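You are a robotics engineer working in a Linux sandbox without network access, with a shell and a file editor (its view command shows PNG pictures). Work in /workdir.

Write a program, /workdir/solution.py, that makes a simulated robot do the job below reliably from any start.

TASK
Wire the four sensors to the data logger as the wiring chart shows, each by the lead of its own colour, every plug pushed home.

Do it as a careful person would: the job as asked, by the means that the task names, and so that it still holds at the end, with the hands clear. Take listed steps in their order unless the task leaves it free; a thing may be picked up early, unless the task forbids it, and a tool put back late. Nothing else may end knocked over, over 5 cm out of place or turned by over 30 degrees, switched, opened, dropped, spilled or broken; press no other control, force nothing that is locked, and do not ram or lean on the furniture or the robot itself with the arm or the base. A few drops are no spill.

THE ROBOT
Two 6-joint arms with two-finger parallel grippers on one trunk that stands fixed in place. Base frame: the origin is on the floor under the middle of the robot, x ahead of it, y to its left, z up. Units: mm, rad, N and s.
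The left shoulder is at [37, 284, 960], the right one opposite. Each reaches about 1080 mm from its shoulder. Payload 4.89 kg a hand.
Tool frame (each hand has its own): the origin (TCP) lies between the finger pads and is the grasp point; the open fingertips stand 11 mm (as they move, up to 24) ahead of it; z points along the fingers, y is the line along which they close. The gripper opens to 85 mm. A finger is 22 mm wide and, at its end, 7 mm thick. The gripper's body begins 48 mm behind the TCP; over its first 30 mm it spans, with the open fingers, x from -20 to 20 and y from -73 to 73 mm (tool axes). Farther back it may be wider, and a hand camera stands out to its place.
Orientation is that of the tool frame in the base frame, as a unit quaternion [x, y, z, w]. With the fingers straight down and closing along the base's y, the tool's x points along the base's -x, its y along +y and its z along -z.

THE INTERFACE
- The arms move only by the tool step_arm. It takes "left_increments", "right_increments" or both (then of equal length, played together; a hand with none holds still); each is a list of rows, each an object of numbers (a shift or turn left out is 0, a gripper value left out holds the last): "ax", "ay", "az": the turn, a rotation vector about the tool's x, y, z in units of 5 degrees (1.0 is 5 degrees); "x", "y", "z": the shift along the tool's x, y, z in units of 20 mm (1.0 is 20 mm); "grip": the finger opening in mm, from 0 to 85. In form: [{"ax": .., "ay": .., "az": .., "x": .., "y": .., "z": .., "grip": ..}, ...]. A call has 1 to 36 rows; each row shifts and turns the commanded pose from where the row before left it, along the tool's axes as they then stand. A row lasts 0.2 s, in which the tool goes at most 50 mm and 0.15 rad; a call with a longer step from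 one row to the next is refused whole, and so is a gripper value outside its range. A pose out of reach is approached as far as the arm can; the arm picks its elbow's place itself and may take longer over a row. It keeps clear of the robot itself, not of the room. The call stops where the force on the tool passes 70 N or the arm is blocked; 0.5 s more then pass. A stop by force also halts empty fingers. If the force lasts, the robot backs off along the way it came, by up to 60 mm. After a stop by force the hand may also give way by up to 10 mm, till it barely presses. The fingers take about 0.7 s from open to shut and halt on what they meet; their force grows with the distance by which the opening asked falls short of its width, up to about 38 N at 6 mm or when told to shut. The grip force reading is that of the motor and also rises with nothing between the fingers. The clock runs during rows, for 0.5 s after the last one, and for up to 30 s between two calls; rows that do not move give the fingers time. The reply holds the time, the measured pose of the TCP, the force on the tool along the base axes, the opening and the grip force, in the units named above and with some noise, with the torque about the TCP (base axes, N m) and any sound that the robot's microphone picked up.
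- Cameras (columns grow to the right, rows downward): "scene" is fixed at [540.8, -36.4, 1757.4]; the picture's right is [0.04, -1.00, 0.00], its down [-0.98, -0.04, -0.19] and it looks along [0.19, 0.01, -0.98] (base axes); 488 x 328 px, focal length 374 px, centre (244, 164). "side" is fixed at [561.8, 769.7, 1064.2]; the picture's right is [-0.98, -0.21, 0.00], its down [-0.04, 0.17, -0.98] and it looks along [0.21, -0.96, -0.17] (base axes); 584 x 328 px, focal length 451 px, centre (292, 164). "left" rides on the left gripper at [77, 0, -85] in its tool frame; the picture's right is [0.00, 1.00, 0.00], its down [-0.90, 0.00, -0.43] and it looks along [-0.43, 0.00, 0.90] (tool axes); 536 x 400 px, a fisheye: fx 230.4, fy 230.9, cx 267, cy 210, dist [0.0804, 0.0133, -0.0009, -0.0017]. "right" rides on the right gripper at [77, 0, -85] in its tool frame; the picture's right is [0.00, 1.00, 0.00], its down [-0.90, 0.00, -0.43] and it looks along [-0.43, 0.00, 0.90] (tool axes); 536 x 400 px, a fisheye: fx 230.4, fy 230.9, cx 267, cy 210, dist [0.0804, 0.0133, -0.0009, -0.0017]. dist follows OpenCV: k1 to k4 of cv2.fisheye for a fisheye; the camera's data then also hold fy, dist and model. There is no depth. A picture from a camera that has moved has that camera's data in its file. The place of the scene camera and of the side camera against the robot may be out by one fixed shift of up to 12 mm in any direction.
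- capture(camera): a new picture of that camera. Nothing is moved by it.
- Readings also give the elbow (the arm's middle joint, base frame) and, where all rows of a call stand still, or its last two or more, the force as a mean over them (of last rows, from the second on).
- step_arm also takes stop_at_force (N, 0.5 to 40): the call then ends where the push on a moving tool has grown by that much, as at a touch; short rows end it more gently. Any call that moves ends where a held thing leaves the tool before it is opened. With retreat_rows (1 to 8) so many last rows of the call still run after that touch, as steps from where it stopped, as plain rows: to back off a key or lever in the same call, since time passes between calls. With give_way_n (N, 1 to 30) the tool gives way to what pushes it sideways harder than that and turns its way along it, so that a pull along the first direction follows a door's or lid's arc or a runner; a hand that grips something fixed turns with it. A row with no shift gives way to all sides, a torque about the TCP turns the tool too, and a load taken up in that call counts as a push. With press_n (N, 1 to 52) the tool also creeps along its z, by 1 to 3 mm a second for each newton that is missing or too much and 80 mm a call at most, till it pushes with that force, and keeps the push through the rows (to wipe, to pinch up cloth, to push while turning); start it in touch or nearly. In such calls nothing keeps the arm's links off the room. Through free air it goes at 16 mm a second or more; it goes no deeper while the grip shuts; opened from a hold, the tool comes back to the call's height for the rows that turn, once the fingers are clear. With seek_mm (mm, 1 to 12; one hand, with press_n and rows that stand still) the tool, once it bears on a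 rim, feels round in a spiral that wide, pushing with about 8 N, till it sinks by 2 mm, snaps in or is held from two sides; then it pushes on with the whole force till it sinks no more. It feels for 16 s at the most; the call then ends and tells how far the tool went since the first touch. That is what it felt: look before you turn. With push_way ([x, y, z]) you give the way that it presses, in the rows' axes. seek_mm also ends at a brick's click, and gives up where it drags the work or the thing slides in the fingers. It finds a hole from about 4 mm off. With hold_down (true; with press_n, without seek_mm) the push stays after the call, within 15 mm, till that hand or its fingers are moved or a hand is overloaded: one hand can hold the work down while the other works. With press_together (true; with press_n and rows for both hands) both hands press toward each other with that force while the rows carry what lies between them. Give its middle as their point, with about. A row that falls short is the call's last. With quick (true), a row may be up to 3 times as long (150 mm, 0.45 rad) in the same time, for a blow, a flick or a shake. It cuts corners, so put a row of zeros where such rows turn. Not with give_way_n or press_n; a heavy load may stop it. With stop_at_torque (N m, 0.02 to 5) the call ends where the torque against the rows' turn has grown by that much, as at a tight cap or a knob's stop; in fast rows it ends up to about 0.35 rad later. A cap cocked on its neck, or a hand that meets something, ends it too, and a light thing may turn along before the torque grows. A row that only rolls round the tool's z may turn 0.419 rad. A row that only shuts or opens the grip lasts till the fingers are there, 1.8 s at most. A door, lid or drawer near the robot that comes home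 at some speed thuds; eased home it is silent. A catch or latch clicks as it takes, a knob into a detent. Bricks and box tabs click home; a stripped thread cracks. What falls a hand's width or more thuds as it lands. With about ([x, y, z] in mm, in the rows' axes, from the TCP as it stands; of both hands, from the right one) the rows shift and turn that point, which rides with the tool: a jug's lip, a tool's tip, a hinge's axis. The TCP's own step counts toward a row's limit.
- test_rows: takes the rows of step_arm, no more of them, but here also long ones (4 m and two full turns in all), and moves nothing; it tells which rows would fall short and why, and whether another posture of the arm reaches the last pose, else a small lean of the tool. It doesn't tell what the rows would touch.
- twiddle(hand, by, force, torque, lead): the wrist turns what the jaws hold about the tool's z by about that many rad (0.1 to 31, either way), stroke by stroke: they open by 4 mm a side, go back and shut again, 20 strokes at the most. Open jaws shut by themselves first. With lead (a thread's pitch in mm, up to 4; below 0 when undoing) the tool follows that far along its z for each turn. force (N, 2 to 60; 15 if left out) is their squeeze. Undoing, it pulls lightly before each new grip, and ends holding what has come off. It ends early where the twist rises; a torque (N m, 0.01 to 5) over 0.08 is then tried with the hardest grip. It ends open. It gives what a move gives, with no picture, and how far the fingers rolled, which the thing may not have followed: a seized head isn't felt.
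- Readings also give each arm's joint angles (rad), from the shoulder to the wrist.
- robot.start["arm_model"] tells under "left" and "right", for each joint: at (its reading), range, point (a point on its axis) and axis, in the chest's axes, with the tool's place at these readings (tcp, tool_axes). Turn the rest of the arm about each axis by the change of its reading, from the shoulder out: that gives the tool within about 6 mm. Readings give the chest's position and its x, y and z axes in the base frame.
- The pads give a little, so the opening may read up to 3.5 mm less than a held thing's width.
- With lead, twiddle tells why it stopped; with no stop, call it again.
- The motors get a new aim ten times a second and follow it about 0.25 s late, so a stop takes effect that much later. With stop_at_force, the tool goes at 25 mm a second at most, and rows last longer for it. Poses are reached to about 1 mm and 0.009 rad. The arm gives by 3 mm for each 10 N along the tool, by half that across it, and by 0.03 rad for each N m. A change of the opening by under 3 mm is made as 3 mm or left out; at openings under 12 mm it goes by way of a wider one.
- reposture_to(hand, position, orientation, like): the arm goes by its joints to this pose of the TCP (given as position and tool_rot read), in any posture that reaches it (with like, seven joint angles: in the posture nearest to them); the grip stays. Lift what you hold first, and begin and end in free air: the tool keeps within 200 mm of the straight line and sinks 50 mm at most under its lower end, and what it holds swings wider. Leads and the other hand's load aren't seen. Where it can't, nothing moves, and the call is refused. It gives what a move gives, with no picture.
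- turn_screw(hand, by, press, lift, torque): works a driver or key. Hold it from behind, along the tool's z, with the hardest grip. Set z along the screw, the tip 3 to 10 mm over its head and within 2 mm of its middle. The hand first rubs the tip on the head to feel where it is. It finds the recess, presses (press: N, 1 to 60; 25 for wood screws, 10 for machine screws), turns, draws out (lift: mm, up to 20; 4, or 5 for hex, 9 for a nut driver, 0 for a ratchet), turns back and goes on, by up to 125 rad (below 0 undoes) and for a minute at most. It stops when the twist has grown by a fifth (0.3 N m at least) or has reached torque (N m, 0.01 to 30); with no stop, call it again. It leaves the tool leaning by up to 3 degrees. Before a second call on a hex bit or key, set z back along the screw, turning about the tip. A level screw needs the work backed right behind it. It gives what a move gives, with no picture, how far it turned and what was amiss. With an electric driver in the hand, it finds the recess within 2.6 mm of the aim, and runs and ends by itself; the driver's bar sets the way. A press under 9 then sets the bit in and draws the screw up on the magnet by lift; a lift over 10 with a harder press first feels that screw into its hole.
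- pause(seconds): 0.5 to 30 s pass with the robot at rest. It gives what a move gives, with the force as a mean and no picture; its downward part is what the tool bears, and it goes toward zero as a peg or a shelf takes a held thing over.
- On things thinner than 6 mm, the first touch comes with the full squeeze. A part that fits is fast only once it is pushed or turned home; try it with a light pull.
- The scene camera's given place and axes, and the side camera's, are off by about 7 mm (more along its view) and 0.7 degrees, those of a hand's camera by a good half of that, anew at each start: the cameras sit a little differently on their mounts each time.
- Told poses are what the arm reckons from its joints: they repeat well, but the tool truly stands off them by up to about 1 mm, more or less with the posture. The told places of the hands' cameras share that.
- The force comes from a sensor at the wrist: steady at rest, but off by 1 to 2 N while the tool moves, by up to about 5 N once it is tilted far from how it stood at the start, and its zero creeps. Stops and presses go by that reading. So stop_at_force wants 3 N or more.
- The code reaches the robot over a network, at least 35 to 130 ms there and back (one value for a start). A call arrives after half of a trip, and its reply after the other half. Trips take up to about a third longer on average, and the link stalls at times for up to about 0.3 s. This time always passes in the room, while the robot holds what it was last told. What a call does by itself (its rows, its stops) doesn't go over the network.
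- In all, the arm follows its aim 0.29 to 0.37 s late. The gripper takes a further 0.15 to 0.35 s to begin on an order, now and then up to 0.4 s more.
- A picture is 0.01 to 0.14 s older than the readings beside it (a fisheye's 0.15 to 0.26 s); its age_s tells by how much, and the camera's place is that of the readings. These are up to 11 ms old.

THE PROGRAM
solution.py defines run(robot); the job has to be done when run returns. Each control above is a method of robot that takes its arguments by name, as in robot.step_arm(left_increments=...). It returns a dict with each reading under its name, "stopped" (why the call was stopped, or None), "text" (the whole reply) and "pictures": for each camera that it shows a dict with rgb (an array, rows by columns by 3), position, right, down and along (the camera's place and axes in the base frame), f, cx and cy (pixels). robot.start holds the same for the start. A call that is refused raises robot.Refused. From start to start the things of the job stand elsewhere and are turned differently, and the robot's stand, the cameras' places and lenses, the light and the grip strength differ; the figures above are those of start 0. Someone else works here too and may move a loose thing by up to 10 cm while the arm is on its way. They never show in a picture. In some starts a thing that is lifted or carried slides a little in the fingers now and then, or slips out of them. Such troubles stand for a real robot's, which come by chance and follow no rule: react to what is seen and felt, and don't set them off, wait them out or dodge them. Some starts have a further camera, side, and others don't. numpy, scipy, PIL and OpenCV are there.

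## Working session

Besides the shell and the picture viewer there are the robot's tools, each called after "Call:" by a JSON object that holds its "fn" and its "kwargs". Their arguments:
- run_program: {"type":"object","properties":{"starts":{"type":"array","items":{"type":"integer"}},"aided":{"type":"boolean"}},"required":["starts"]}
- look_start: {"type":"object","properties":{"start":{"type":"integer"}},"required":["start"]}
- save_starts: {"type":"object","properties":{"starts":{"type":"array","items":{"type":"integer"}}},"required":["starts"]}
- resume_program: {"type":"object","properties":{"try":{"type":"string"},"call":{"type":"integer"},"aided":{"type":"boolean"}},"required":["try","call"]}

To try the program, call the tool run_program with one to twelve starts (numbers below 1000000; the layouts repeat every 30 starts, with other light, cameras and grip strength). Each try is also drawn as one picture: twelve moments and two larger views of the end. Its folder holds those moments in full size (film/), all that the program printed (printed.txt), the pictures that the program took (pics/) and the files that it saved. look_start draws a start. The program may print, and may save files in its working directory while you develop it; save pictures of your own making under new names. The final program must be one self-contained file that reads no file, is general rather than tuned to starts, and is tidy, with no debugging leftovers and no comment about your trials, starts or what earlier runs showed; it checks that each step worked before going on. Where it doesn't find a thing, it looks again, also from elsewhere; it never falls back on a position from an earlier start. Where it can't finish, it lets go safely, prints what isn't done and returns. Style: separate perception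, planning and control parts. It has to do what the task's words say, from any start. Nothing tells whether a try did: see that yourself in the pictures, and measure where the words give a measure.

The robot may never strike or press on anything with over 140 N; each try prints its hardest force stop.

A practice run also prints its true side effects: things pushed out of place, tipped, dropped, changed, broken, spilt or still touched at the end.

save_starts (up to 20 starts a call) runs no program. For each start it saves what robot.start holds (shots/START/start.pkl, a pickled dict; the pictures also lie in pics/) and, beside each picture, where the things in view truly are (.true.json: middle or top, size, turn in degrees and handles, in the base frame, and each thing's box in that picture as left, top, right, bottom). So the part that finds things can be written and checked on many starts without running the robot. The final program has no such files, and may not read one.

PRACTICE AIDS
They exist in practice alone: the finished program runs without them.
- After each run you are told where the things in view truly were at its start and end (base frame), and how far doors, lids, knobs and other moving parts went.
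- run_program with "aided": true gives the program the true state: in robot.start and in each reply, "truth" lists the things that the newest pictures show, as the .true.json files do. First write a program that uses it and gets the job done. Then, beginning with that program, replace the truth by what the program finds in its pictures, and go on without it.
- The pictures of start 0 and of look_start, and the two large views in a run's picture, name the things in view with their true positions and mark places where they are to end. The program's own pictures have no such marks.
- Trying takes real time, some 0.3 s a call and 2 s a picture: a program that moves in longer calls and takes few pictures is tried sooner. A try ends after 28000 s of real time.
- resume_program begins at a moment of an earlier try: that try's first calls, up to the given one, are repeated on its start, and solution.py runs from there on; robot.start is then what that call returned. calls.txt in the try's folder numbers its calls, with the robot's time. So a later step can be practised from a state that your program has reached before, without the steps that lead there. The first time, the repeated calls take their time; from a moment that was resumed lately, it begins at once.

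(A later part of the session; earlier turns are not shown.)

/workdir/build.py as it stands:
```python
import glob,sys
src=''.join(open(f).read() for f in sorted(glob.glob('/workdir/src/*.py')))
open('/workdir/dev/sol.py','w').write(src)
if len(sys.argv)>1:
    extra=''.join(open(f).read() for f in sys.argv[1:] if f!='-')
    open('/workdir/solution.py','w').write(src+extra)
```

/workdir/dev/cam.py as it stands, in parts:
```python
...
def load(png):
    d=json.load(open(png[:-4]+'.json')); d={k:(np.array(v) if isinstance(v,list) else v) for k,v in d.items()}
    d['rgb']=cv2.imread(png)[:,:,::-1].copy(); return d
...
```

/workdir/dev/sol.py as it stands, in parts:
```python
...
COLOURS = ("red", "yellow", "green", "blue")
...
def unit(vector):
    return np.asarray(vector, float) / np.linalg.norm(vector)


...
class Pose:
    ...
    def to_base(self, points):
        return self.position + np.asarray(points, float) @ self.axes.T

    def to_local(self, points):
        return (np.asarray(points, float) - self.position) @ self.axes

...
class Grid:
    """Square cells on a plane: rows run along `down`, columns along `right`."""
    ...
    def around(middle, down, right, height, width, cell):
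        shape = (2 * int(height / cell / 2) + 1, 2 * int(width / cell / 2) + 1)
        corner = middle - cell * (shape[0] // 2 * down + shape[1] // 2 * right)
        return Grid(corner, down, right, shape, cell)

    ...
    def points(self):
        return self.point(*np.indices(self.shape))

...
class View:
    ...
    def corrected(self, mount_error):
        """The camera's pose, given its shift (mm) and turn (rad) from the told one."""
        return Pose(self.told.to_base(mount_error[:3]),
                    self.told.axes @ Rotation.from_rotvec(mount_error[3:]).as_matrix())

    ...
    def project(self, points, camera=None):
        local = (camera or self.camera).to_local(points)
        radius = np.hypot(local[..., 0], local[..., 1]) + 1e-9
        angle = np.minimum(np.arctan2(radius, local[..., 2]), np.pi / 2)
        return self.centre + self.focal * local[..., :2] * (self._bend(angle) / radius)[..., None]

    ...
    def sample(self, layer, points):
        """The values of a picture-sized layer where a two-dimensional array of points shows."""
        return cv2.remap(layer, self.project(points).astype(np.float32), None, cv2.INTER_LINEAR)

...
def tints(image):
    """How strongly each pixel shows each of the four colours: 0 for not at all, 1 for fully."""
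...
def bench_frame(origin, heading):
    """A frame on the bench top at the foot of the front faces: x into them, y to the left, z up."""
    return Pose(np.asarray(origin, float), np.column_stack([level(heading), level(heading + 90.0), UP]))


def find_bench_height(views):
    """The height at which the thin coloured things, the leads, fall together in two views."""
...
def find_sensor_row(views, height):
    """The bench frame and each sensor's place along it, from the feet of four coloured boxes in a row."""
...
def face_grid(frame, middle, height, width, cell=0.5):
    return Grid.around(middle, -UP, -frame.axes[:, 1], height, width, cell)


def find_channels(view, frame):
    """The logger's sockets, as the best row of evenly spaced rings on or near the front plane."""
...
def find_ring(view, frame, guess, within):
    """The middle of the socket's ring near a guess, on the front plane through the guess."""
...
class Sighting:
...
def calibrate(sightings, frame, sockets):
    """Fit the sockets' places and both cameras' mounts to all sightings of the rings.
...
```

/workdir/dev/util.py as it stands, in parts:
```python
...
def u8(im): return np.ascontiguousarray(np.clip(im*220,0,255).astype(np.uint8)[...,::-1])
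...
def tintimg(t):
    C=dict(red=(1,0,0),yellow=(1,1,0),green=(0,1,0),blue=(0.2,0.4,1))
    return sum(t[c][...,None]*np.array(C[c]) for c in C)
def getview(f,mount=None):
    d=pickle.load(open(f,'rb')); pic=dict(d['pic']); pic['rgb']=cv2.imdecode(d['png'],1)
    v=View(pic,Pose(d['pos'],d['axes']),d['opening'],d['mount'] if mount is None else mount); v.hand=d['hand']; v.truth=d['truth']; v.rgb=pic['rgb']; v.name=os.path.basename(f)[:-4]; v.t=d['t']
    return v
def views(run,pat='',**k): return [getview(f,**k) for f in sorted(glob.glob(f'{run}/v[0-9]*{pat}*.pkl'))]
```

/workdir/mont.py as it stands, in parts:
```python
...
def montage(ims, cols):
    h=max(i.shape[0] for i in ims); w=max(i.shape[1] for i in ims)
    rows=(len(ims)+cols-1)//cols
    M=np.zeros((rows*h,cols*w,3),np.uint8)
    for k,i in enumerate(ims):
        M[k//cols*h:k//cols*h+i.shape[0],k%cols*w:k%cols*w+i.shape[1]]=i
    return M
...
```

```bash
cd /workdir && cat src/30_equipment.py src/70_arms.py dev/log.py dev/util.py dev/e5.py mont.py
```

```text
# =============================================================================
# Perception: the bench, the equipment and its sockets
# =============================================================================

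AHEAD, LEFT = level(0.0), level(90.0)


def bench_frame(origin, heading):
    """A frame on the bench top at the foot of the front faces: x into them, y to the left, z up."""
    return Pose(np.asarray(origin, float), np.column_stack([level(heading), level(heading + 90.0), UP]))


def find_bench_height(views):
    """The height at which the thin coloured things, the leads, fall together in two views."""
    thin = []
    for view in views:
        layers = np.clip(np.dstack(list(view.tints.values())) - 0.2, 0, 1)
        solid = cv2.morphologyEx((layers.max(axis=2) > 0.1).astype(np.uint8), cv2.MORPH_CLOSE, disc(5))
        bulky = cv2.dilate(cv2.morphologyEx(solid, cv2.MORPH_OPEN, disc(13)), disc(25))
        on_white = cv2.blur(view.image.min(axis=2), (21, 21)) > 0.65
        thin.append(layers * (view.clear * on_white * (bulky == 0))[..., None])
    heights, agreement = np.arange(620.0, 840.0, 4.0), []
    for height in heights:
        points = Grid.around(np.array([740.0, 0.0, height]), -AHEAD, -LEFT, 360, 760, 3.0).points()
        first, second = (ndimage.gaussian_filter(view.sample(layers, points), (1.2, 1.8, 0), order=(0, 1, 0))
                         for view, layers in zip(views, thin))
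        overlap = max((first * np.roll(second, shift, axis=0)).sum() for shift in range(-5, 6))
        agreement.append(overlap / (np.linalg.norm(first) * np.linalg.norm(second) + 1e-6))
    best = int(np.argmax(ndimage.gaussian_filter1d(agreement, 1.0)))
    return heights[best] - PLUG_RADIUS if agreement[best] > 0.15 else None


def find_sensor_row(views, height):
    """The bench frame and each sensor's place along it, from the feet of four coloured boxes in a row."""
    points = Grid.around(np.array([860.0, 0.0, height]), -AHEAD, -LEFT, 560, 1100, 2.0).points()
    nearest = np.argmin([np.linalg.norm(points - view.camera.position, axis=2) for view in views], axis=0)
    blobs = []
    for colour in COLOURS:
        mask = np.choose(nearest, [view.sample(view.tints[colour], points) > 0.3 for view in views])
        holes, _ = ndimage.label(~mask)
        mask |= np.bincount(holes.ravel())[holes] < 400
        labels, count = ndimage.label(cv2.morphologyEx(mask.astype(np.uint8), cv2.MORPH_OPEN, disc(15)))
        blobs.append([points[labels == k] for k in range(1, count + 1)])

    def foot(blob, inward):
        depth, across = blob @ inward, blob @ np.cross(UP, inward)
        near = depth < depth.min() + 50.0
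        strips = ((across[near] - across[near].min()) / 4.0).astype(int)
        fronts = blob[near][np.ravel(ndimage.minimum_position(depth[near], strips, np.unique(strips)))]
        return fronts[np.abs(fronts @ inward - np.sort(fronts @ inward)[len(fronts) // 2]) < 8.0].mean(axis=0)

    rows = []
    for choice in itertools.product(*blobs):
        inward = AHEAD
        for _ in range(3):
            feet = np.array([foot(blob, inward) for blob in choice])
            inward = np.cross(np.linalg.svd(feet - feet.mean(axis=0))[2][0], UP)
            inward = inward * np.sign(inward[0])
        frame = bench_frame(feet.mean(axis=0), heading_of(inward))
        local = frame.to_local(feet)
        gaps = np.diff(np.sort(local[:, 1]))
        if np.abs(local[:, 0]).max() < 15 and gaps.min() > 50 and CHANNELS * CHANNEL_PITCH < gaps.max() < 500:
            rows.append((gaps.sum() + frame.position[0] + 5 * np.abs(local[:, 0]).max(), frame, local[:, 1]))
    if not rows:
        return None
    _, frame, places = min(rows, key=lambda row: row[0])
    order = np.sort(places)
    widest = int(np.argmax(np.diff(order)))
    logger = order[widest:widest + 2].mean()
    return frame.shifted(frame.axes[:, 1] * logger), dict(zip(COLOURS, places - logger))


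def roundness(view, grid):
    """For each cell of a front face, how well the edges around it form a socket's ring (up to 1)."""
    points = grid.points()
    image = cv2.GaussianBlur(view.sample(view.image, points), (0, 0), 0.6 / grid.cell)
    dy, dx = np.gradient(image, grid.cell, axis=(0, 1))
    weight = view.sample(view.clear, points) / ((dx * dx + dy * dy).sum(axis=2) + 0.015 ** 2)
    reach = int(RING_RADIUS / grid.cell) + 4
    y, x = np.mgrid[-reach:reach + 1, -reach:reach + 1] * grid.cell
    rim = np.exp(-0.5 * ((np.hypot(x, y) - RING_RADIUS) / 0.6) ** 2)
    rim, angle = rim / rim.sum(), 2 * np.arctan2(y, x)
    return (cv2.filter2D(((dx * dx - dy * dy).sum(axis=2) * weight).astype(np.float32), -1, rim * np.cos(angle))
            + cv2.filter2D((2 * (dx * dy).sum(axis=2) * weight).astype(np.float32), -1, rim * np.sin(angle)))


def face_grid(frame, middle, height, width, cell=0.5):
    return Grid.around(middle, -UP, -frame.axes[:, 1], height, width, cell)


def find_channels(view, frame):
    """The logger's sockets, as the best row of evenly spaced rings on or near the front plane."""
    best = (0.4, None)
    offsets = CHANNEL_PITCH * ((CHANNELS - 1) / 2 - np.arange(CHANNELS))
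    for depth in np.arange(-21.0, 22.0, 3.0):
        grid = face_grid(frame, frame.to_base([depth, 0.0, 55.0]), 110, 320, 1.0)
        rings = cv2.dilate(roundness(view, grid), disc(3))
        row = np.mean([np.roll(rings, int(round(offset)), axis=1) for offset in offsets], axis=0)
        peak = np.unravel_index(np.argmax(row), row.shape)
        if row[peak] > best[0]:
            best = (row[peak], grid.point(*peak) + np.outer(offsets, frame.axes[:, 1]))
    return best[1]


def find_ring(view, frame, guess, within):
    """The middle of the socket's ring near a guess, on the front plane through the guess."""
    sight = guess - view.camera.position
    if unit(sight) @ frame.axes[:, 0] < 0.5 or np.linalg.norm(sight) > 290 or not view.sees(guess):
        return None
    span = 2 * (within + RING_RADIUS + 3)
    grid = face_grid(frame, guess, span, span)
    score = roundness(view, grid) * (np.linalg.norm(grid.points() - guess, axis=2) <= within)
    if score.max() < 0.45:
        return None
    middle = grid.point(*np.unravel_index(np.argmax(score), score.shape))

    angles = np.radians(np.arange(0.0, 360.0, 7.5))
    spokes = np.outer(np.cos(angles), grid.right) + np.outer(np.sin(angles), grid.down)
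    radii = RING_RADIUS + np.arange(-3.0, 3.01, 0.1)
    points = middle + spokes[:, None] * radii[:, None]
    profile = ndimage.gaussian_filter1d(view.sample(view.image, points), 5.0, axis=1, order=1, mode="nearest")
    outward = unit(np.median(profile[:, 20:41].sum(axis=1), axis=0))
    edge = radii[np.argmax(profile @ outward, axis=1)]
    model = np.column_stack([np.cos(angles), np.sin(angles), np.ones_like(angles)])
    visible = view.sees(points[:, -1])
    good = visible
    for tolerance in (1.2, 0.7, 0.5):
        if good.mean() < 0.7:
            return None
        circle = np.linalg.lstsq(model[good], edge[good], rcond=None)[0]
        good = visible & (np.abs(model @ circle - edge) < tolerance)
    if good.mean() < 0.7 or abs(circle[2] - RING_RADIUS) > 1.2:
        return None
    return middle + circle[0] * grid.right + circle[1] * grid.down


@dataclass
class Sighting:
    hand: str
    view: View
    socket: object
    pixel: np.ndarray


def calibrate(sightings, frame, sockets):
    """Fit the sockets' places and both cameras' mounts to all sightings of the rings.

    Sockets are named by channel number or by sensor colour. Returns the logger's heading,
    the sockets, the mount error of each hand and the typical misfit in pixels.
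    """
    channels = np.arange(1, CHANNELS + 1)
    first = np.concatenate([np.mean([sockets[c] for c in channels], axis=0), [heading_of(frame.axes[:, 0])],
                            *(sockets[colour] for colour in COLOURS), np.zeros(15)])
    scale = np.array([4.0] * 3 + [0.008] * 3)

    def unpack(values):
        logger = bench_frame(values[:3], values[3])
        places = {int(c): logger.to_base([0.0, CHANNEL_PITCH * (channels.mean() - c), 0.0]) for c in channels}
        places.update(zip(COLOURS, values[4:16].reshape(4, 3)))
        return logger, places, dict(zip(HANDS, values[16:28].reshape(2, 6) * scale))

    def misfits(values):
        logger, places, mounts = unpack(values)
        cameras = {id(s.view): s.view.corrected(mounts[s.hand]) for s in {id(s.view): s for s in sightings}.values()}
        between_arms = values[28:]
        errors = [s.view.project(places[s.socket] + SIDE[s.hand] * between_arms, cameras[id(s.view)]) - s.pixel
                  for s in sightings]
        sensors = logger.to_local(values[4:16].reshape(4, 3))
        return np.concatenate([np.ravel(errors) / 0.3, values[16:28], between_arms / 0.5,
                               sensors[:, 0] / 3.0, sensors[:, 2] / 5.0, (values[4:16] - first[4:16]) / 30.0])

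    fit = optimize.least_squares(misfits, first, loss="soft_l1", f_scale=1.5)
    _, places, mounts = unpack(fit.x)
    return fit.x[3], places, mounts, 0.3 * np.median(np.abs(fit.fun[:2 * len(sightings)]))


# =============================================================================
# Control: the arms
# =============================================================================

ROW_SHIFT, ROW_TURN, MOST_ROWS = 20.0, 5.0, 36
WIDE_OPEN = 85.0


def poses_between(start, goal, step):
    """Poses along a straight line, turned through heading, pitch and roll so that the wrist never winds up."""
    first, last = tool_angles(start.axes), tool_angles(goal.axes)
    count = int(max(1, np.ceil(np.linalg.norm(goal.position - start.position) / step),
                    np.ceil(np.abs(last - first).sum() / min(7.5, step / 2.5 + 1.0))))
    return [Pose(start.position + share * (goal.position - start.position), tool_axes(*(first + share * (last - first))))
            for share in np.arange(1, count + 1) / count]


def row_between(start, goal):
    shift = start.to_local(goal.position) / ROW_SHIFT
    turn = Rotation.from_matrix(start.axes.T @ goal.axes).as_rotvec(degrees=True) / ROW_TURN
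    return dict(zip(("x", "y", "z", "ax", "ay", "az"), map(float, [*shift, *turn])))


class Arms:
    """Moves the hands, keeps the latest readings and takes pictures."""

    def __init__(self, robot):
        self.robot = robot
        self.reading = dict(robot.start)
        self.mounts = {hand: np.zeros(6) for hand in HANDS}

    def pose(self, hand):
        return Pose(np.array(self.reading[f"{hand}_position"], float),
                    Rotation.from_quat(self.reading[f"{hand}_tool_rot"]).as_matrix())

    def opening(self, hand):
        return float(self.reading[f"{hand}_opening"])

    def force(self, hand):
        return np.array(self.reading[f"{hand}_ft_force"], float)

    def heard(self, sound):
        return any(line.startswith("heard") and sound in line for line in self.reading["text"].splitlines())

    def step(self, rows, **options):
        """Play the rows of one or both hands; tells why the robot stopped early, if it did."""
        self.reading.update(self.robot.step_arm(**{f"{hand}_increments": r for hand, r in rows.items()}, **options))
        return self.reading["stopped"]

    def follow(self, routes, step=40.0, grip=None, settle=2, **options):
        """Take one or both hands through their waypoints, `step` mm a row, and let them settle."""
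        rows = {}
        for hand, route in routes.items():
            poses = [self.pose(hand)]
            for waypoint in route:
                poses += poses_between(poses[-1], waypoint, step)
            rows[hand] = [row_between(a, b) for a, b in zip(poses, poses[1:])]
            if grip is not None:
                rows[hand][0]["grip"] = float(grip)
        count = max(map(len, rows.values())) + settle
        rows = {hand: r + [{}] * (count - len(r)) for hand, r in rows.items()}
        for first in range(0, count, MOST_ROWS):
            stopped = self.step({hand: r[first:first + MOST_ROWS] for hand, r in rows.items()}, **options)
            if stopped:
                return stopped
        return None

    def go(self, hand, *route, **options):
        return self.follow({hand: route}, **options)

    def place_exactly(self, hand, goal, tolerance=0.45):
        for _ in range(3):
            if np.linalg.norm(self.pose(hand).position - goal.position) < tolerance:
                break
            self.go(hand, goal, step=10.0, settle=1)

    def grip(self, hand, opening):
        self.step({hand: [{"grip": float(opening)}, {}]})
        return self.opening(hand)

    def look(self, hand):
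        reply = self.robot.capture(camera=hand)
        return View(reply["pictures"][hand], self.pose(hand), self.opening(hand), self.mounts[hand])


# ---- development logging (not part of the final program)
import pickle, time
np.set_printoptions(precision=2,suppress=True,linewidth=200)
_N=[0]; TAG=['']
def _look(self,hand):
    reply=self.robot.capture(camera=hand)
    pic=dict(reply["pictures"][hand]); rgb=pic.pop('rgb')
    _N[0]+=1
    import inspect
    tag=inspect.stack()[1].function
    if tag.startswith('<'): tag=inspect.stack()[2].function
    pickle.dump(dict(pic=pic,png=cv2.imencode('.png',rgb)[1],hand=hand,pos=self.pose(hand).position,axes=self.pose(hand).axes,opening=self.opening(hand),mount=self.mounts[hand],truth=reply.get('truth'),t=self.reading['t']),open(f'v{_N[0]:03d}_{hand[0]}_{tag}.pkl','wb'))
    self.truth=reply.get('truth')
    return View(reply["pictures"][hand], self.pose(hand), self.opening(hand), self.mounts[hand])
Arms.look=_look
import sys,pickle,glob,os,json,time
sys.path.insert(0,'/workdir'); sys.path.insert(0,'/workdir/dev')
from sol import *
from mont import montage
np.set_printoptions(precision=2,suppress=True,linewidth=200)
def oldview(f,hand,mount=np.zeros(6)):
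    d=pickle.load(open(f,'rb')); s=d['state']
    return View(d['pic'],Pose(np.array(s[hand+'_position']),Rotation.from_quat(s[hand+'_tool_rot']).as_matrix()),s[hand+'_opening'],mount)
def u8(im): return np.ascontiguousarray(np.clip(im*220,0,255).astype(np.uint8)[...,::-1])
def big(im,s): return cv2.resize(im,None,fx=s,fy=s,interpolation=cv2.INTER_CUBIC)
def tintimg(t):
    C=dict(red=(1,0,0),yellow=(1,1,0),green=(0,1,0),blue=(0.2,0.4,1))
    return sum(t[c][...,None]*np.array(C[c]) for c in C)
def getview(f,mount=None):
    d=pickle.load(open(f,'rb')); pic=dict(d['pic']); pic['rgb']=cv2.imdecode(d['png'],1)
    v=View(pic,Pose(d['pos'],d['axes']),d['opening'],d['mount'] if mount is None else mount); v.hand=d['hand']; v.truth=d['truth']; v.rgb=pic['rgb']; v.name=os.path.basename(f)[:-4]; v.t=d['t']
    return v
def views(run,pat='',**k): return [getview(f,**k) for f in sorted(glob.glob(f'{run}/v[0-9]*{pat}*.pkl'))]

def lens_pose(frame, lens, heading, pitch, roll=0.0):
    axes = frame.axes @ tool_axes(heading, pitch, roll)
    return Pose(frame.to_base(lens) - axes @ LENS_PLACE, axes)

def run(robot):
    arms=Arms(robot)
    arms.follow({h:[Pose(np.array([620,SIDE[h]*150,960.]),tool_axes(0,30))] for h in HANDS})
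    vs=[arms.look(h) for h in HANDS]
    z=find_bench_height(vs); frame,places=find_sensor_row(vs,z)
    print(z,frame.position)
    park={h:Pose(np.array([520,SIDE[h]*380,1020.]),tool_axes(0,20)) for h in HANDS}
    for h,o in (HANDS,HANDS[::-1]):
        s=SIDE[h]
        arms.go(o,park[o])
        for lens,ang in [((-195,s*40,120),(0,45,0)),((-155,s*60,150),(0,14,0)),((-165,s*0,105),(s*35,40,0)),((-175,s*130,120),(0,35,s*25)),((-180,s*200,85),(0,47,0)),((-160,s*250,105),(-s*38,38,0)),((-110,s*10,175),(0,72,0))]:
            r=arms.go(h,lens_pose(frame,lens,*ang))
            if r: print(r)
            arms.look(h)
    arms.follow({h:[lens_pose(frame,(-190,SIDE[h]*130,250),0,8)] for h in HANDS[1:]})
    arms.follow({h:[lens_pose(frame,(-190,SIDE[h]*130,250),0,8)] for h in HANDS})
    [arms.look(h) for h in HANDS]
import sys, cv2, numpy as np
def montage(ims, cols):
    h=max(i.shape[0] for i in ims); w=max(i.shape[1] for i in ims)
    rows=(len(ims)+cols-1)//cols
    M=np.zeros((rows*h,cols*w,3),np.uint8)
    for k,i in enumerate(ims):
        M[k//cols*h:k//cols*h+i.shape[0],k%cols*w:k%cols*w+i.shape[1]]=i
    return M
if __name__=='__main__':
    out=sys.argv[1]; cols=int(sys.argv[2]); s=float(sys.argv[3])
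    ims=[]
    for f in sys.argv[4:]:
        im=cv2.imread(f); im=cv2.resize(im,None,fx=s,fy=s,interpolation=cv2.INTER_CUBIC if s>1 else cv2.INTER_AREA)
        cv2.putText(im,f[-28:],(3,14),0,0.45,(0,0,255),1)
        ims.append(im)
    cv2.imwrite(out,montage(ims,cols))
```

```bash
cd /workdir && python3 build.py && cat > /tmp/t1.py <<'E'
import sys; sys.path.insert(0,'/workdir/dev')
from util import *
vs=views('runs/007_start132')
montage_ims=[]
for v in vs[2:9]+vs[16:18]:
    im=np.ascontiguousarray(v.rgb[...,::-1]); cv2.putText(im,v.name,(3,14),0,0.5,(0,0,255),1); montage_ims.append(im)
cv2.imwrite('v/a.png',montage(montage_ims,3))
print(vs[3].truth)
E
python3 /tmp/t1.py
```

```text
[{'name': 'red lead', 'centre': [655.0, -255.0, 743.0], 'corners': [[655.0, -330.0, 742.0], [697.0, -169.0, 747.0], [656.0, -160.0, 747.0], [623.0, -328.0, 742.0]], 'top_z': 747.0}, {'name': 'red plug', 'centre': [661.0, -137.0, 747.0], 'size': [14.0, 14.0, 50.0], 'yaw': -7.0, 'tilt': 90, 'foot_top_z': [740.0, 754.0]}, {'name': 'red plug', 'centre': [702.0, -147.0, 747.0], 'size': [14.0, 14.0, 50.0], 'yaw': 166.0, 'tilt': 90, 'foot_top_z': [740.0, 754.0]}, {'name': 'yellow lead', 'centre': [735.0, 118.0, 745.0], 'corners': [[742.0, 14.0, 747.0], [784.0, 46.0, 747.0], [718.0, 195.0, 747.0], [687.0, 179.0, 746.0]], 'top_z': 747.0}, {'name': 'yellow plug', 'centre': [746.0, -8.0, 747.0], 'size': [14.0, 14.0, 50.0], 'yaw': -170.0, 'tilt': 90, 'foot_top_z': [740.0, 754.0]}, {'name': 'yellow plug', 'centre': [788.0, 23.0, 747.0], 'size': [14.0, 14.0, 50.0], 'yaw': 10.0, 'tilt': 90, 'foot_top_z': [740.0, 754.0]}, {'name': 'blue lead', 'centre': [701.0, 146.0, 743.0], 'corners': [[697.0, 51.0, 747.0], [737.0, 213.0, 742.0], [703.0, 223.0, 742.0], [657.0, 61.0, 747.0]], 'top_z': 747.0}, {'name':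 'blue plug', 'centre': [651.0, 39.0, 747.0], 'size': [14.0, 14.0, 50.0], 'yaw': -11.0, 'tilt': 90, 'foot_top_z': [740.0, 754.0]}, {'name': 'blue plug', 'centre': [693.0, 29.0, 747.0], 'size': [14.0, 14.0, 50.0], 'yaw': 167.0, 'tilt': 90, 'foot_top_z': [740.0, 754.0]}, {'name': 'green lead', 'centre': [761.0, -242.0, 743.0], 'corners': [[760.0, -320.0, 742.0], [805.0, -157.0, 747.0], [764.0, -147.0, 747.0], [729.0, -312.0, 742.0]], 'top_z': 747.0}, {'name': 'green plug', 'centre': [770.0, -125.0, 747.0], 'size': [14.0, 14.0, 50.0], 'yaw': 0.0, 'tilt': 90, 'foot_top_z': [740.0, 754.0]}, {'name': 'green plug', 'centre': [811.0, -135.0, 747.0], 'size': [14.0, 14.0, 50.0], 'yaw': 164.0, 'tilt': 90, 'foot_top_z': [740.0, 754.0]}, {'name': 'wiring chart', 'centre': [1089.0, -15.0, 873.0], 'size': [420.0, 193.0, 265.0], 'yaw': -90.0, 'tilt': 0, 'foot_top_z': [740.0, 1005.0]}, {'name': 'bleed cap', 'centre': [690.0, -585.0, 752.0], 'size': [14.0, 14.0, 24.0], 'yaw': -90.0, 'tilt': 0, 'foot_top_z': [740.0, 764.0]}, {'name': 'cell head', 'centre': [800.0, -500.0, 765.0], 'size': [138.0, 138.0, 51.0], 'yaw': -90.0, 'tilt': 0, 'foot_top_z': [740.0, 791.0]}, {'name': 'sheathed clay specimen', 'centre': [710.0, -655.0, 778.0], 'size': [37.0, 37.0, 76.0], 'yaw': -90.0, 'tilt': 0, 'foot_top_z': [740.0, 816.0]}]
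```

View /workdir/v/a.png

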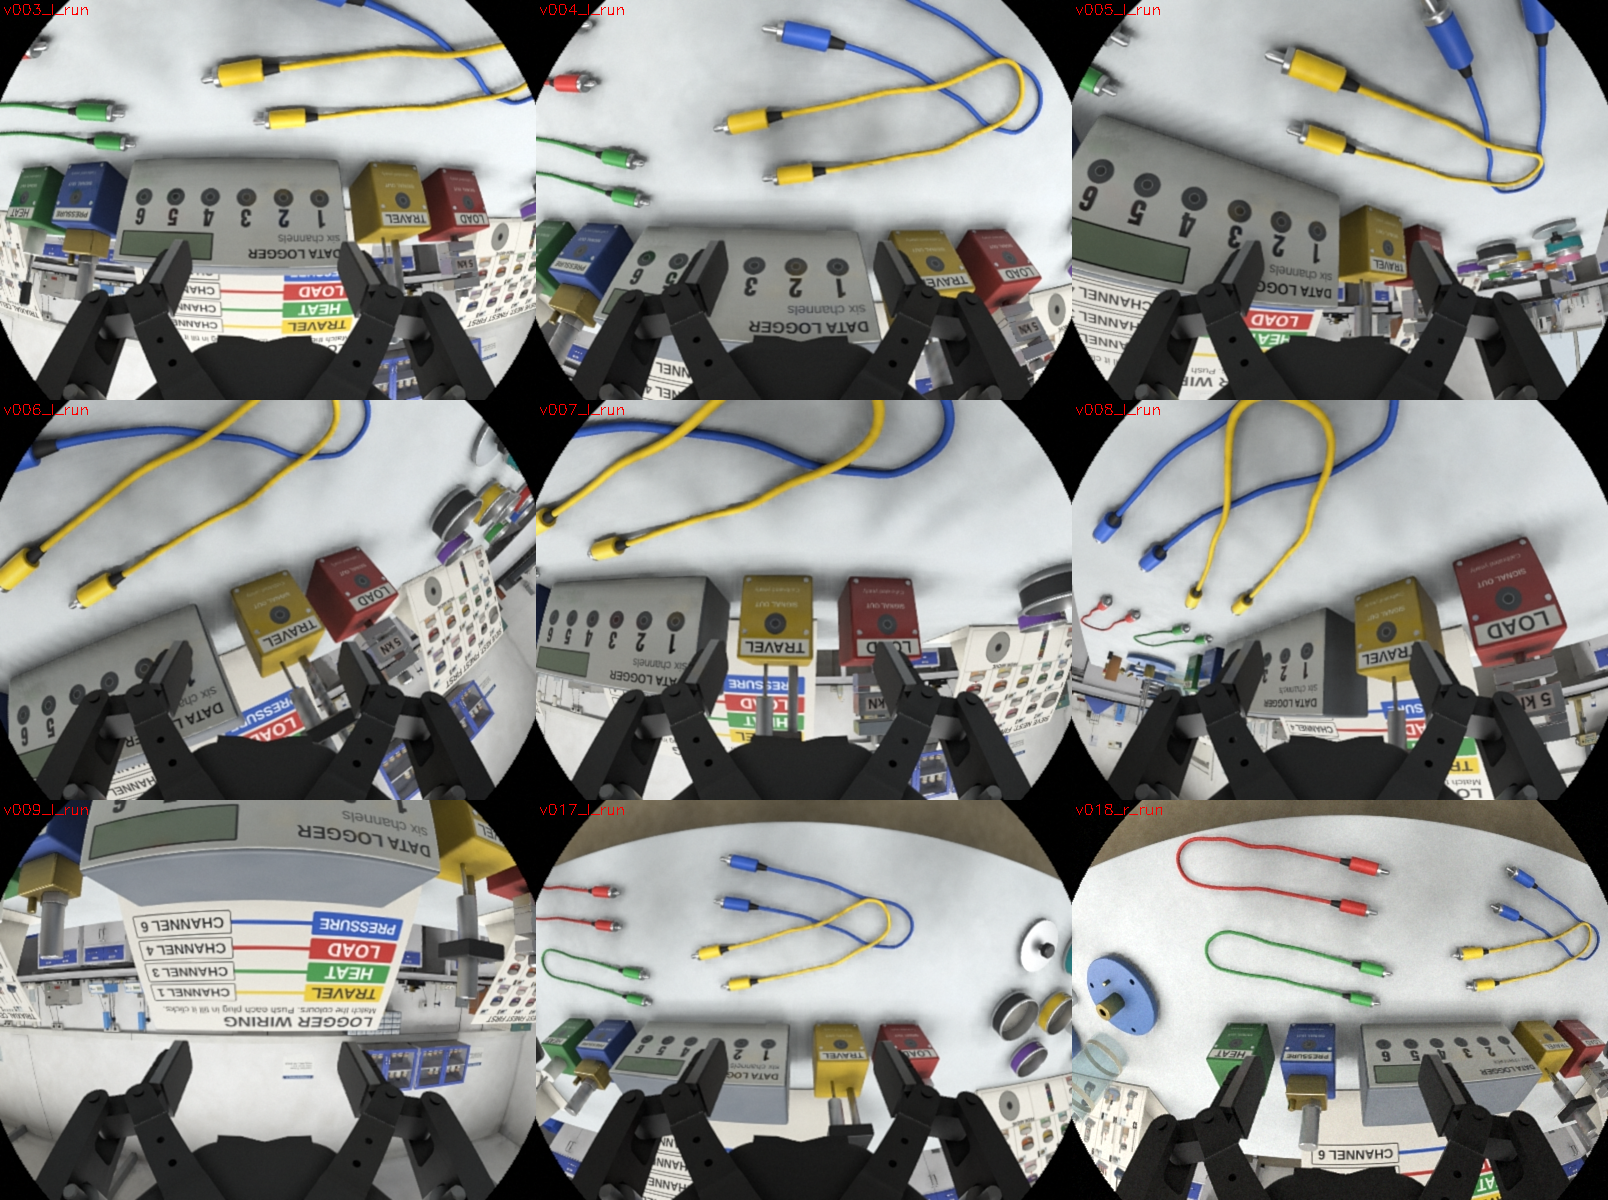

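```bash
cd /workdir && cat > dev/tcal.py <<'E'
import sys; sys.path.insert(0,'/workdir/dev')
from util import *
def cal(run,use=None,verbose=True):
    vs=views(run)
    z=find_bench_height(vs[:2]); frame,places=find_sensor_row(vs[:2],z)
    t0=time.time()
    ch=find_channels(vs[2],frame)
    sockets={c+1:ch[c] for c in range(6)}
    loc=frame.to_local(ch.mean(axis=0))
    for c in COLOURS: sockets[c]=frame.to_base([loc[0],places[c],loc[2]])
    cv=[v for k,v in enumerate(vs[2:16]) if k%7!=6 and (use is None or k%7 in use)]
    for within in (14,4):
        S=[]
        for v in cv:
            n=[]
            for name,g in sockets.items():
                p=find_ring(v,frame,g,within if isinstance(name,int) else within*1.5)
                if p is not None: S.append(Sighting(v.hand,v,name,v.project(p))); n.append(name)
            if verbose and within==4: print(v.name,n)
        hd,sockets,mounts,mis=calibrate(S,frame,sockets)
        frame=bench_frame(frame.position,hd)
        for v in vs: v.camera=v.corrected(mounts[v.hand])
        print(run,len(S),'hd',round(hd,2),'mis',round(mis,3),'t',round(time.time()-t0,1))
    print({k:np.round(p,1).tolist() for k,p in sockets.items() if k in (1,6) or isinstance(k,str)})
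    print({h:(np.round(m[:3],1).tolist(),np.round(np.degrees(m[3:]),2).tolist()) for h,m in mounts.items()})
    return vs,frame,sockets,mounts
if __name__=='__main__':
    for r in sorted(glob.glob('runs/007_*')):
        vs,frame,sockets,mounts=cal(r,verbose=r.endswith('132'))
        pickle.dump((frame.position,frame.axes,sockets,mounts),open(r+'/cal.pk','wb'))
E
python3 dev/tcal.py
```

```text
runs/007_start130 68 hd -0.13 mis 0.082 t 1.2
runs/007_start130 66 hd -0.13 mis 0.079 t 2.0
{1: [849.6, 59.3, 784.4], 6: [849.2, -110.7, 784.4], 'red': [849.4, 242.3, 784.7], 'yellow': [849.4, 148.4, 784.6], 'green': [848.8, -293.7, 784.1], 'blue': [849.1, -199.6, 784.1]}
{'left': ([-0.8, -0.7, -4.0], [-0.19, 0.42, 0.36]), 'right': ([2.1, 2.6, -8.1], [0.01, -0.1, 0.71])}
runs/007_start132 70 hd 0.01 mis 0.077 t 1.4
v003_l_run [1, 2, 3, 4, 5, 6, 'yellow']
v004_l_run [1, 2, 3, 5, 6, 'red', 'yellow']
v005_l_run [1, 2, 3, 4, 5, 6, 'yellow']
v006_l_run [4, 5, 'red', 'yellow']
v007_l_run [1, 2, 3, 4, 'red', 'yellow']
v008_l_run [1, 2, 3, 'red', 'yellow']
v010_r_run [1, 2, 3, 4, 5, 6, 'blue']
v011_r_run [1, 2, 4, 5, 6, 'green', 'blue']
v012_r_run [2, 3, 4, 5, 6, 'blue']
v013_r_run [2, 3, 'green', 'blue']
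v014_r_run [3, 4, 5, 6, 'green', 'blue']
v015_r_run [5, 6, 'green', 'blue']
runs/007_start132 70 hd 0.01 mis 0.074 t 2.0
{1: [850.7, 60.9, 785.1], 6: [850.8, -109.1, 785.1], 'red': [850.4, 244.2, 785.1], 'yellow': [850.6, 150.1, 785.1], 'green': [850.8, -291.7, 785.1], 'blue': [850.8, -197.8, 785.1]}
{'left': ([0.1, 3.2, -8.3], [0.11, 0.5, -0.5]), 'right': ([-0.8, -3.2, 0.3], [-0.25, 0.06, 0.45])}
runs/007_start136 65 hd -0.12 mis 0.093 t 1.3
runs/007_start136 65 hd -0.11 mis 0.094 t 2.0
{1: [851.3, 60.4, 785.4], 6: [851.0, -109.6, 785.4], 'red': [851.4, 243.5, 785.6], 'yellow': [851.4, 149.5, 785.5], 'green': [850.5, -292.9, 784.4], 'blue': [850.6, -198.8, 784.9]}
{'left': ([3.0, -3.5, 0.8], [-0.04, -0.08, -0.04]), 'right': ([2.7, -1.4, -0.1], [-0.75, 0.02, -0.18])}
runs/007_start138 67 hd -0.1 mis 0.088 t 1.4
runs/007_start138 67 hd -0.09 mis 0.083 t 2.1
{1: [850.6, 10.4, 785.1], 6: [850.3, -159.6, 785.1], 'red': [850.7, 193.8, 785.0], 'yellow': [850.6, 99.5, 785.0], 'green': [850.3, -342.2, 784.5], 'blue': [850.2, -248.3, 784.8]}
{'left': ([-4.0, 3.6, -0.3], [0.03, -0.21, -0.41]), 'right': ([-2.5, 0.8, -3.8], [-0.52, 0.28, 0.2])}
runs/007_start146 68 hd -0.1 mis 0.071 t 1.4
runs/007_start146 68 hd -0.1 mis 0.072 t 2.2
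{1: [851.0, -40.0, 784.6], 6: [850.7, -210.0, 784.6], 'red': [851.5, 143.3, 784.7], 'yellow': [851.3, 49.1, 784.6], 'green': [850.0, -392.4, 784.7], 'blue': [850.5, -298.9, 784.5]}
{'left': ([0.1, -0.7, -1.6], [-0.04, 0.13, -0.1]), 'right': ([0.9, 2.1, -6.0], [0.09, 0.19, 0.15])}
runs/007_start147 63 hd 0.09 mis 0.131 t 1.2
runs/007_start147 67 hd 0.11 mis 0.138 t 2.0
{1: [900.3, 10.6, 784.6], 6: [900.6, -159.4, 784.6], 'red': [899.9, 193.6, 784.1], 'yellow': [900.2, 99.6, 784.2], 'green': [900.3, -341.9, 784.5], 'blue': [900.6, -248.2, 784.5]}
{'left': ([-0.0, 2.0, 4.8], [-0.23, 0.09, -0.41]), 'right': ([-1.3, 3.3, -1.8], [-0.24, 0.02, 0.1])}
```

```bash
cd /workdir && cat > /tmp/t1.py <<'E'
import sys; sys.path.insert(0,'/workdir/dev')
from util import *
ims=[]
for r in sorted(glob.glob('runs/007_*')):
    for f in ('v009_l','v016_r'):
        v=getview(glob.glob(f'{r}/{f}*')[0])
        im=np.ascontiguousarray(v.rgb[::-1,::-1,::-1][110:400]); cv2.putText(im,r[-3:]+v.name,(3,14),0,0.5,(0,0,255),1); ims.append(im)
    print(r,[t for t in v.truth if t['name']=='wiring chart'])
cv2.imwrite('v/a.png',montage(ims,3))
E
python3 /tmp/t1.py
```

```text
runs/007_start130 [{'name': 'wiring chart', 'centre': [1082.0, -82.0, 873.0], 'size': [420.0, 193.0, 265.0], 'yaw': -95.0, 'tilt': 0, 'foot_top_z': [740.0, 1005.0]}]
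runs/007_start132 [{'name': 'wiring chart', 'centre': [1089.0, -15.0, 873.0], 'size': [420.0, 193.0, 265.0], 'yaw': -90.0, 'tilt': 0, 'foot_top_z': [740.0, 1005.0]}]
runs/007_start136 [{'name': 'wiring chart', 'centre': [1134.0, 54.0, 873.0], 'size': [420.0, 193.0, 265.0], 'yaw': -76.0, 'tilt': 0, 'foot_top_z': [740.0, 1005.0]}]
runs/007_start138 [{'name': 'wiring chart', 'centre': [1116.0, -58.0, 873.0], 'size': [420.0, 193.0, 265.0], 'yaw': -96.0, 'tilt': 0, 'foot_top_z': [740.0, 1005.0]}]
runs/007_start146 [{'name': 'wiring chart', 'centre': [1161.0, -190.0, 873.0], 'size': [420.0, 193.0, 265.0], 'yaw': -82.0, 'tilt': 0, 'foot_top_z': [740.0, 1005.0]}]
runs/007_start147 [{'name': 'wiring chart', 'centre': [1227.0, -82.0, 873.0], 'size': [420.0, 193.0, 265.0], 'yaw': -92.0, 'tilt': 0, 'foot_top_z': [740.0, 1005.0]}]
```

View /workdir/v/a.png

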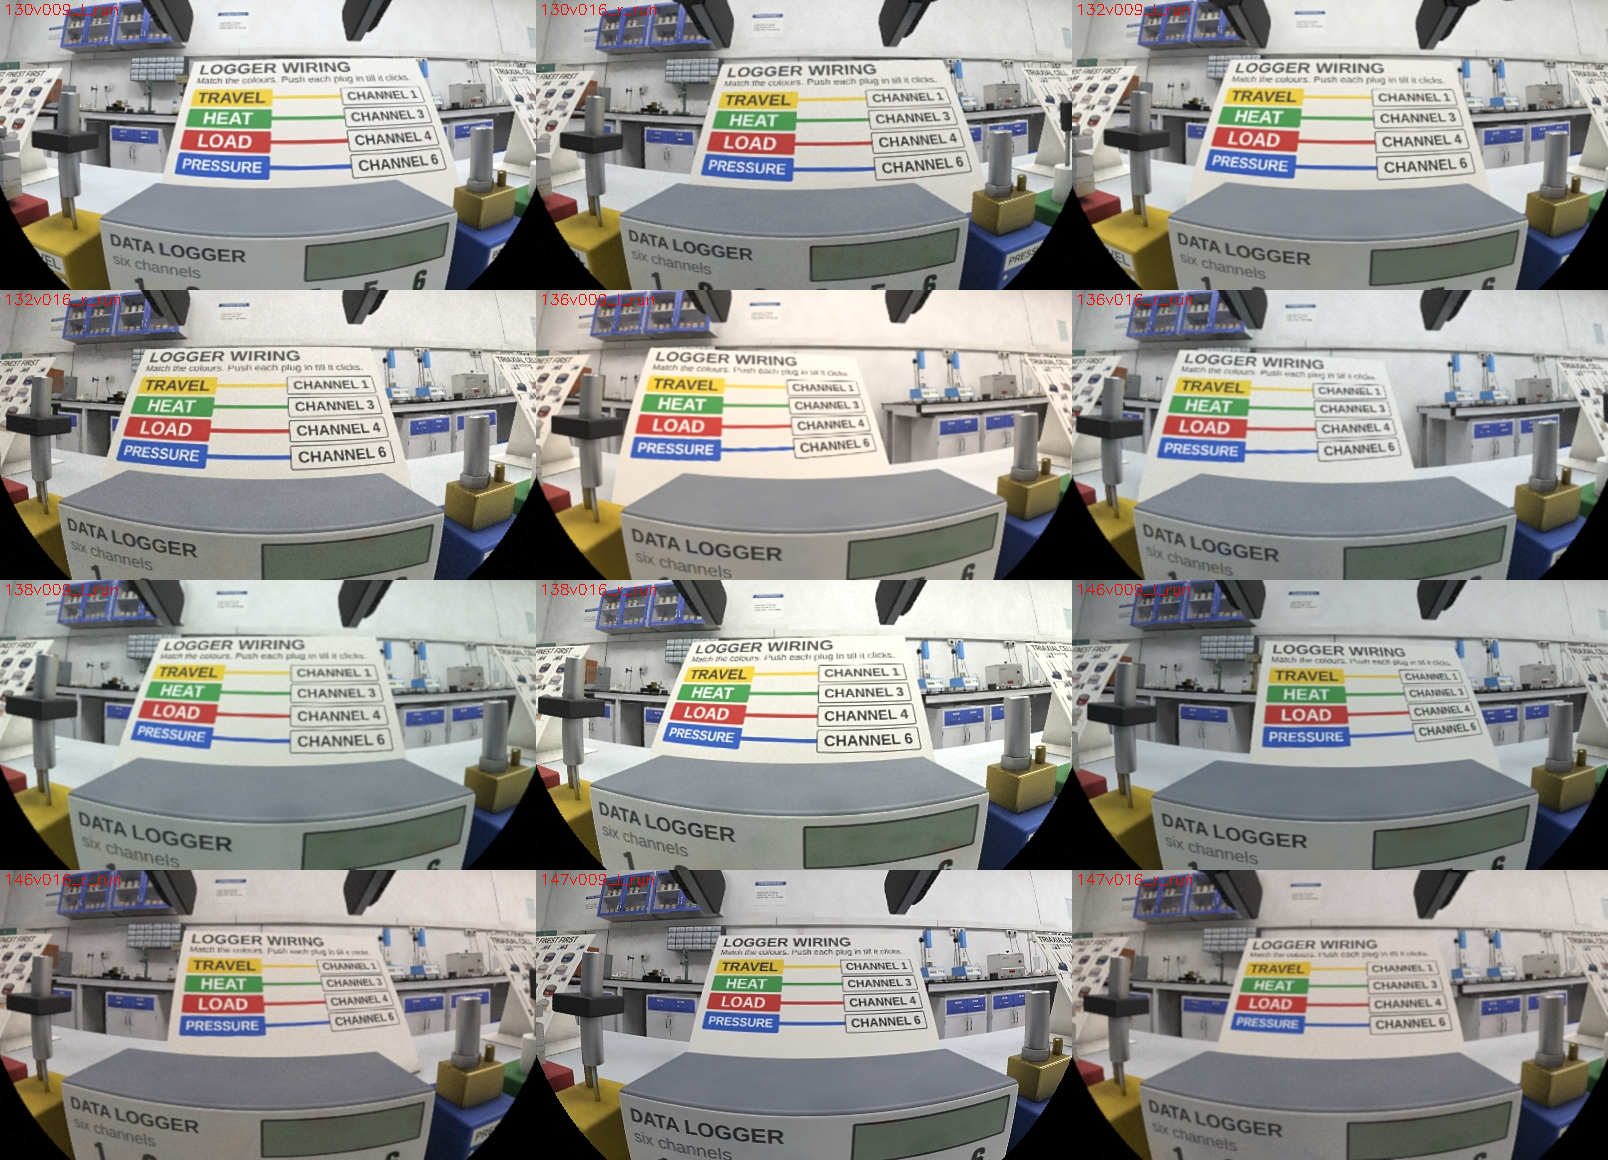

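```bash
cd /workdir && cat >> dev/util.py <<'E'
def calrun(r):
    p,a,sockets,mounts=pickle.load(open(r+'/cal.pk','rb'))
    fr=Pose(p,a); c=np.mean([sockets[k] for k in range(1,7)],axis=0); fr=Pose(np.array([c[0],c[1],c[2]-45.0]),a)
    vs=[getview(f,mounts['left' if '_l_' in f else 'right']) for f in sorted(glob.glob(f'{r}/v[0-9]*.pkl'))]
    return vs,fr,sockets,mounts
E
cat > /tmp/t1.py <<'E'
import sys; sys.path.insert(0,'/workdir/dev')
from util import *
ims=[]
for r in ['runs/007_start136','runs/007_start147']:
    vs,fr,so,mo=calrun(r)
    v=vs[8]
    g=Grid.around(fr.to_base([250,0,150]),-unit([0.5,0,0.86]),-fr.axes[:,1],300,700,1.0)
    P=g.points(); ims.append(u8(v.sample(v.image,P))); ims.append(u8(tintimg({c:v.sample(v.tints[c],P) for c in COLOURS})))
    for v in (vs[2],vs[4]):
        g=face_grid(fr,fr.to_base([0,0,55]),120,280,0.4); ims.append(u8(v.sample(v.image,g.points())))
cv2.imwrite('v/a.png',montage(ims,2))
E
python3 /tmp/t1.py
```

```text
(no output)
```

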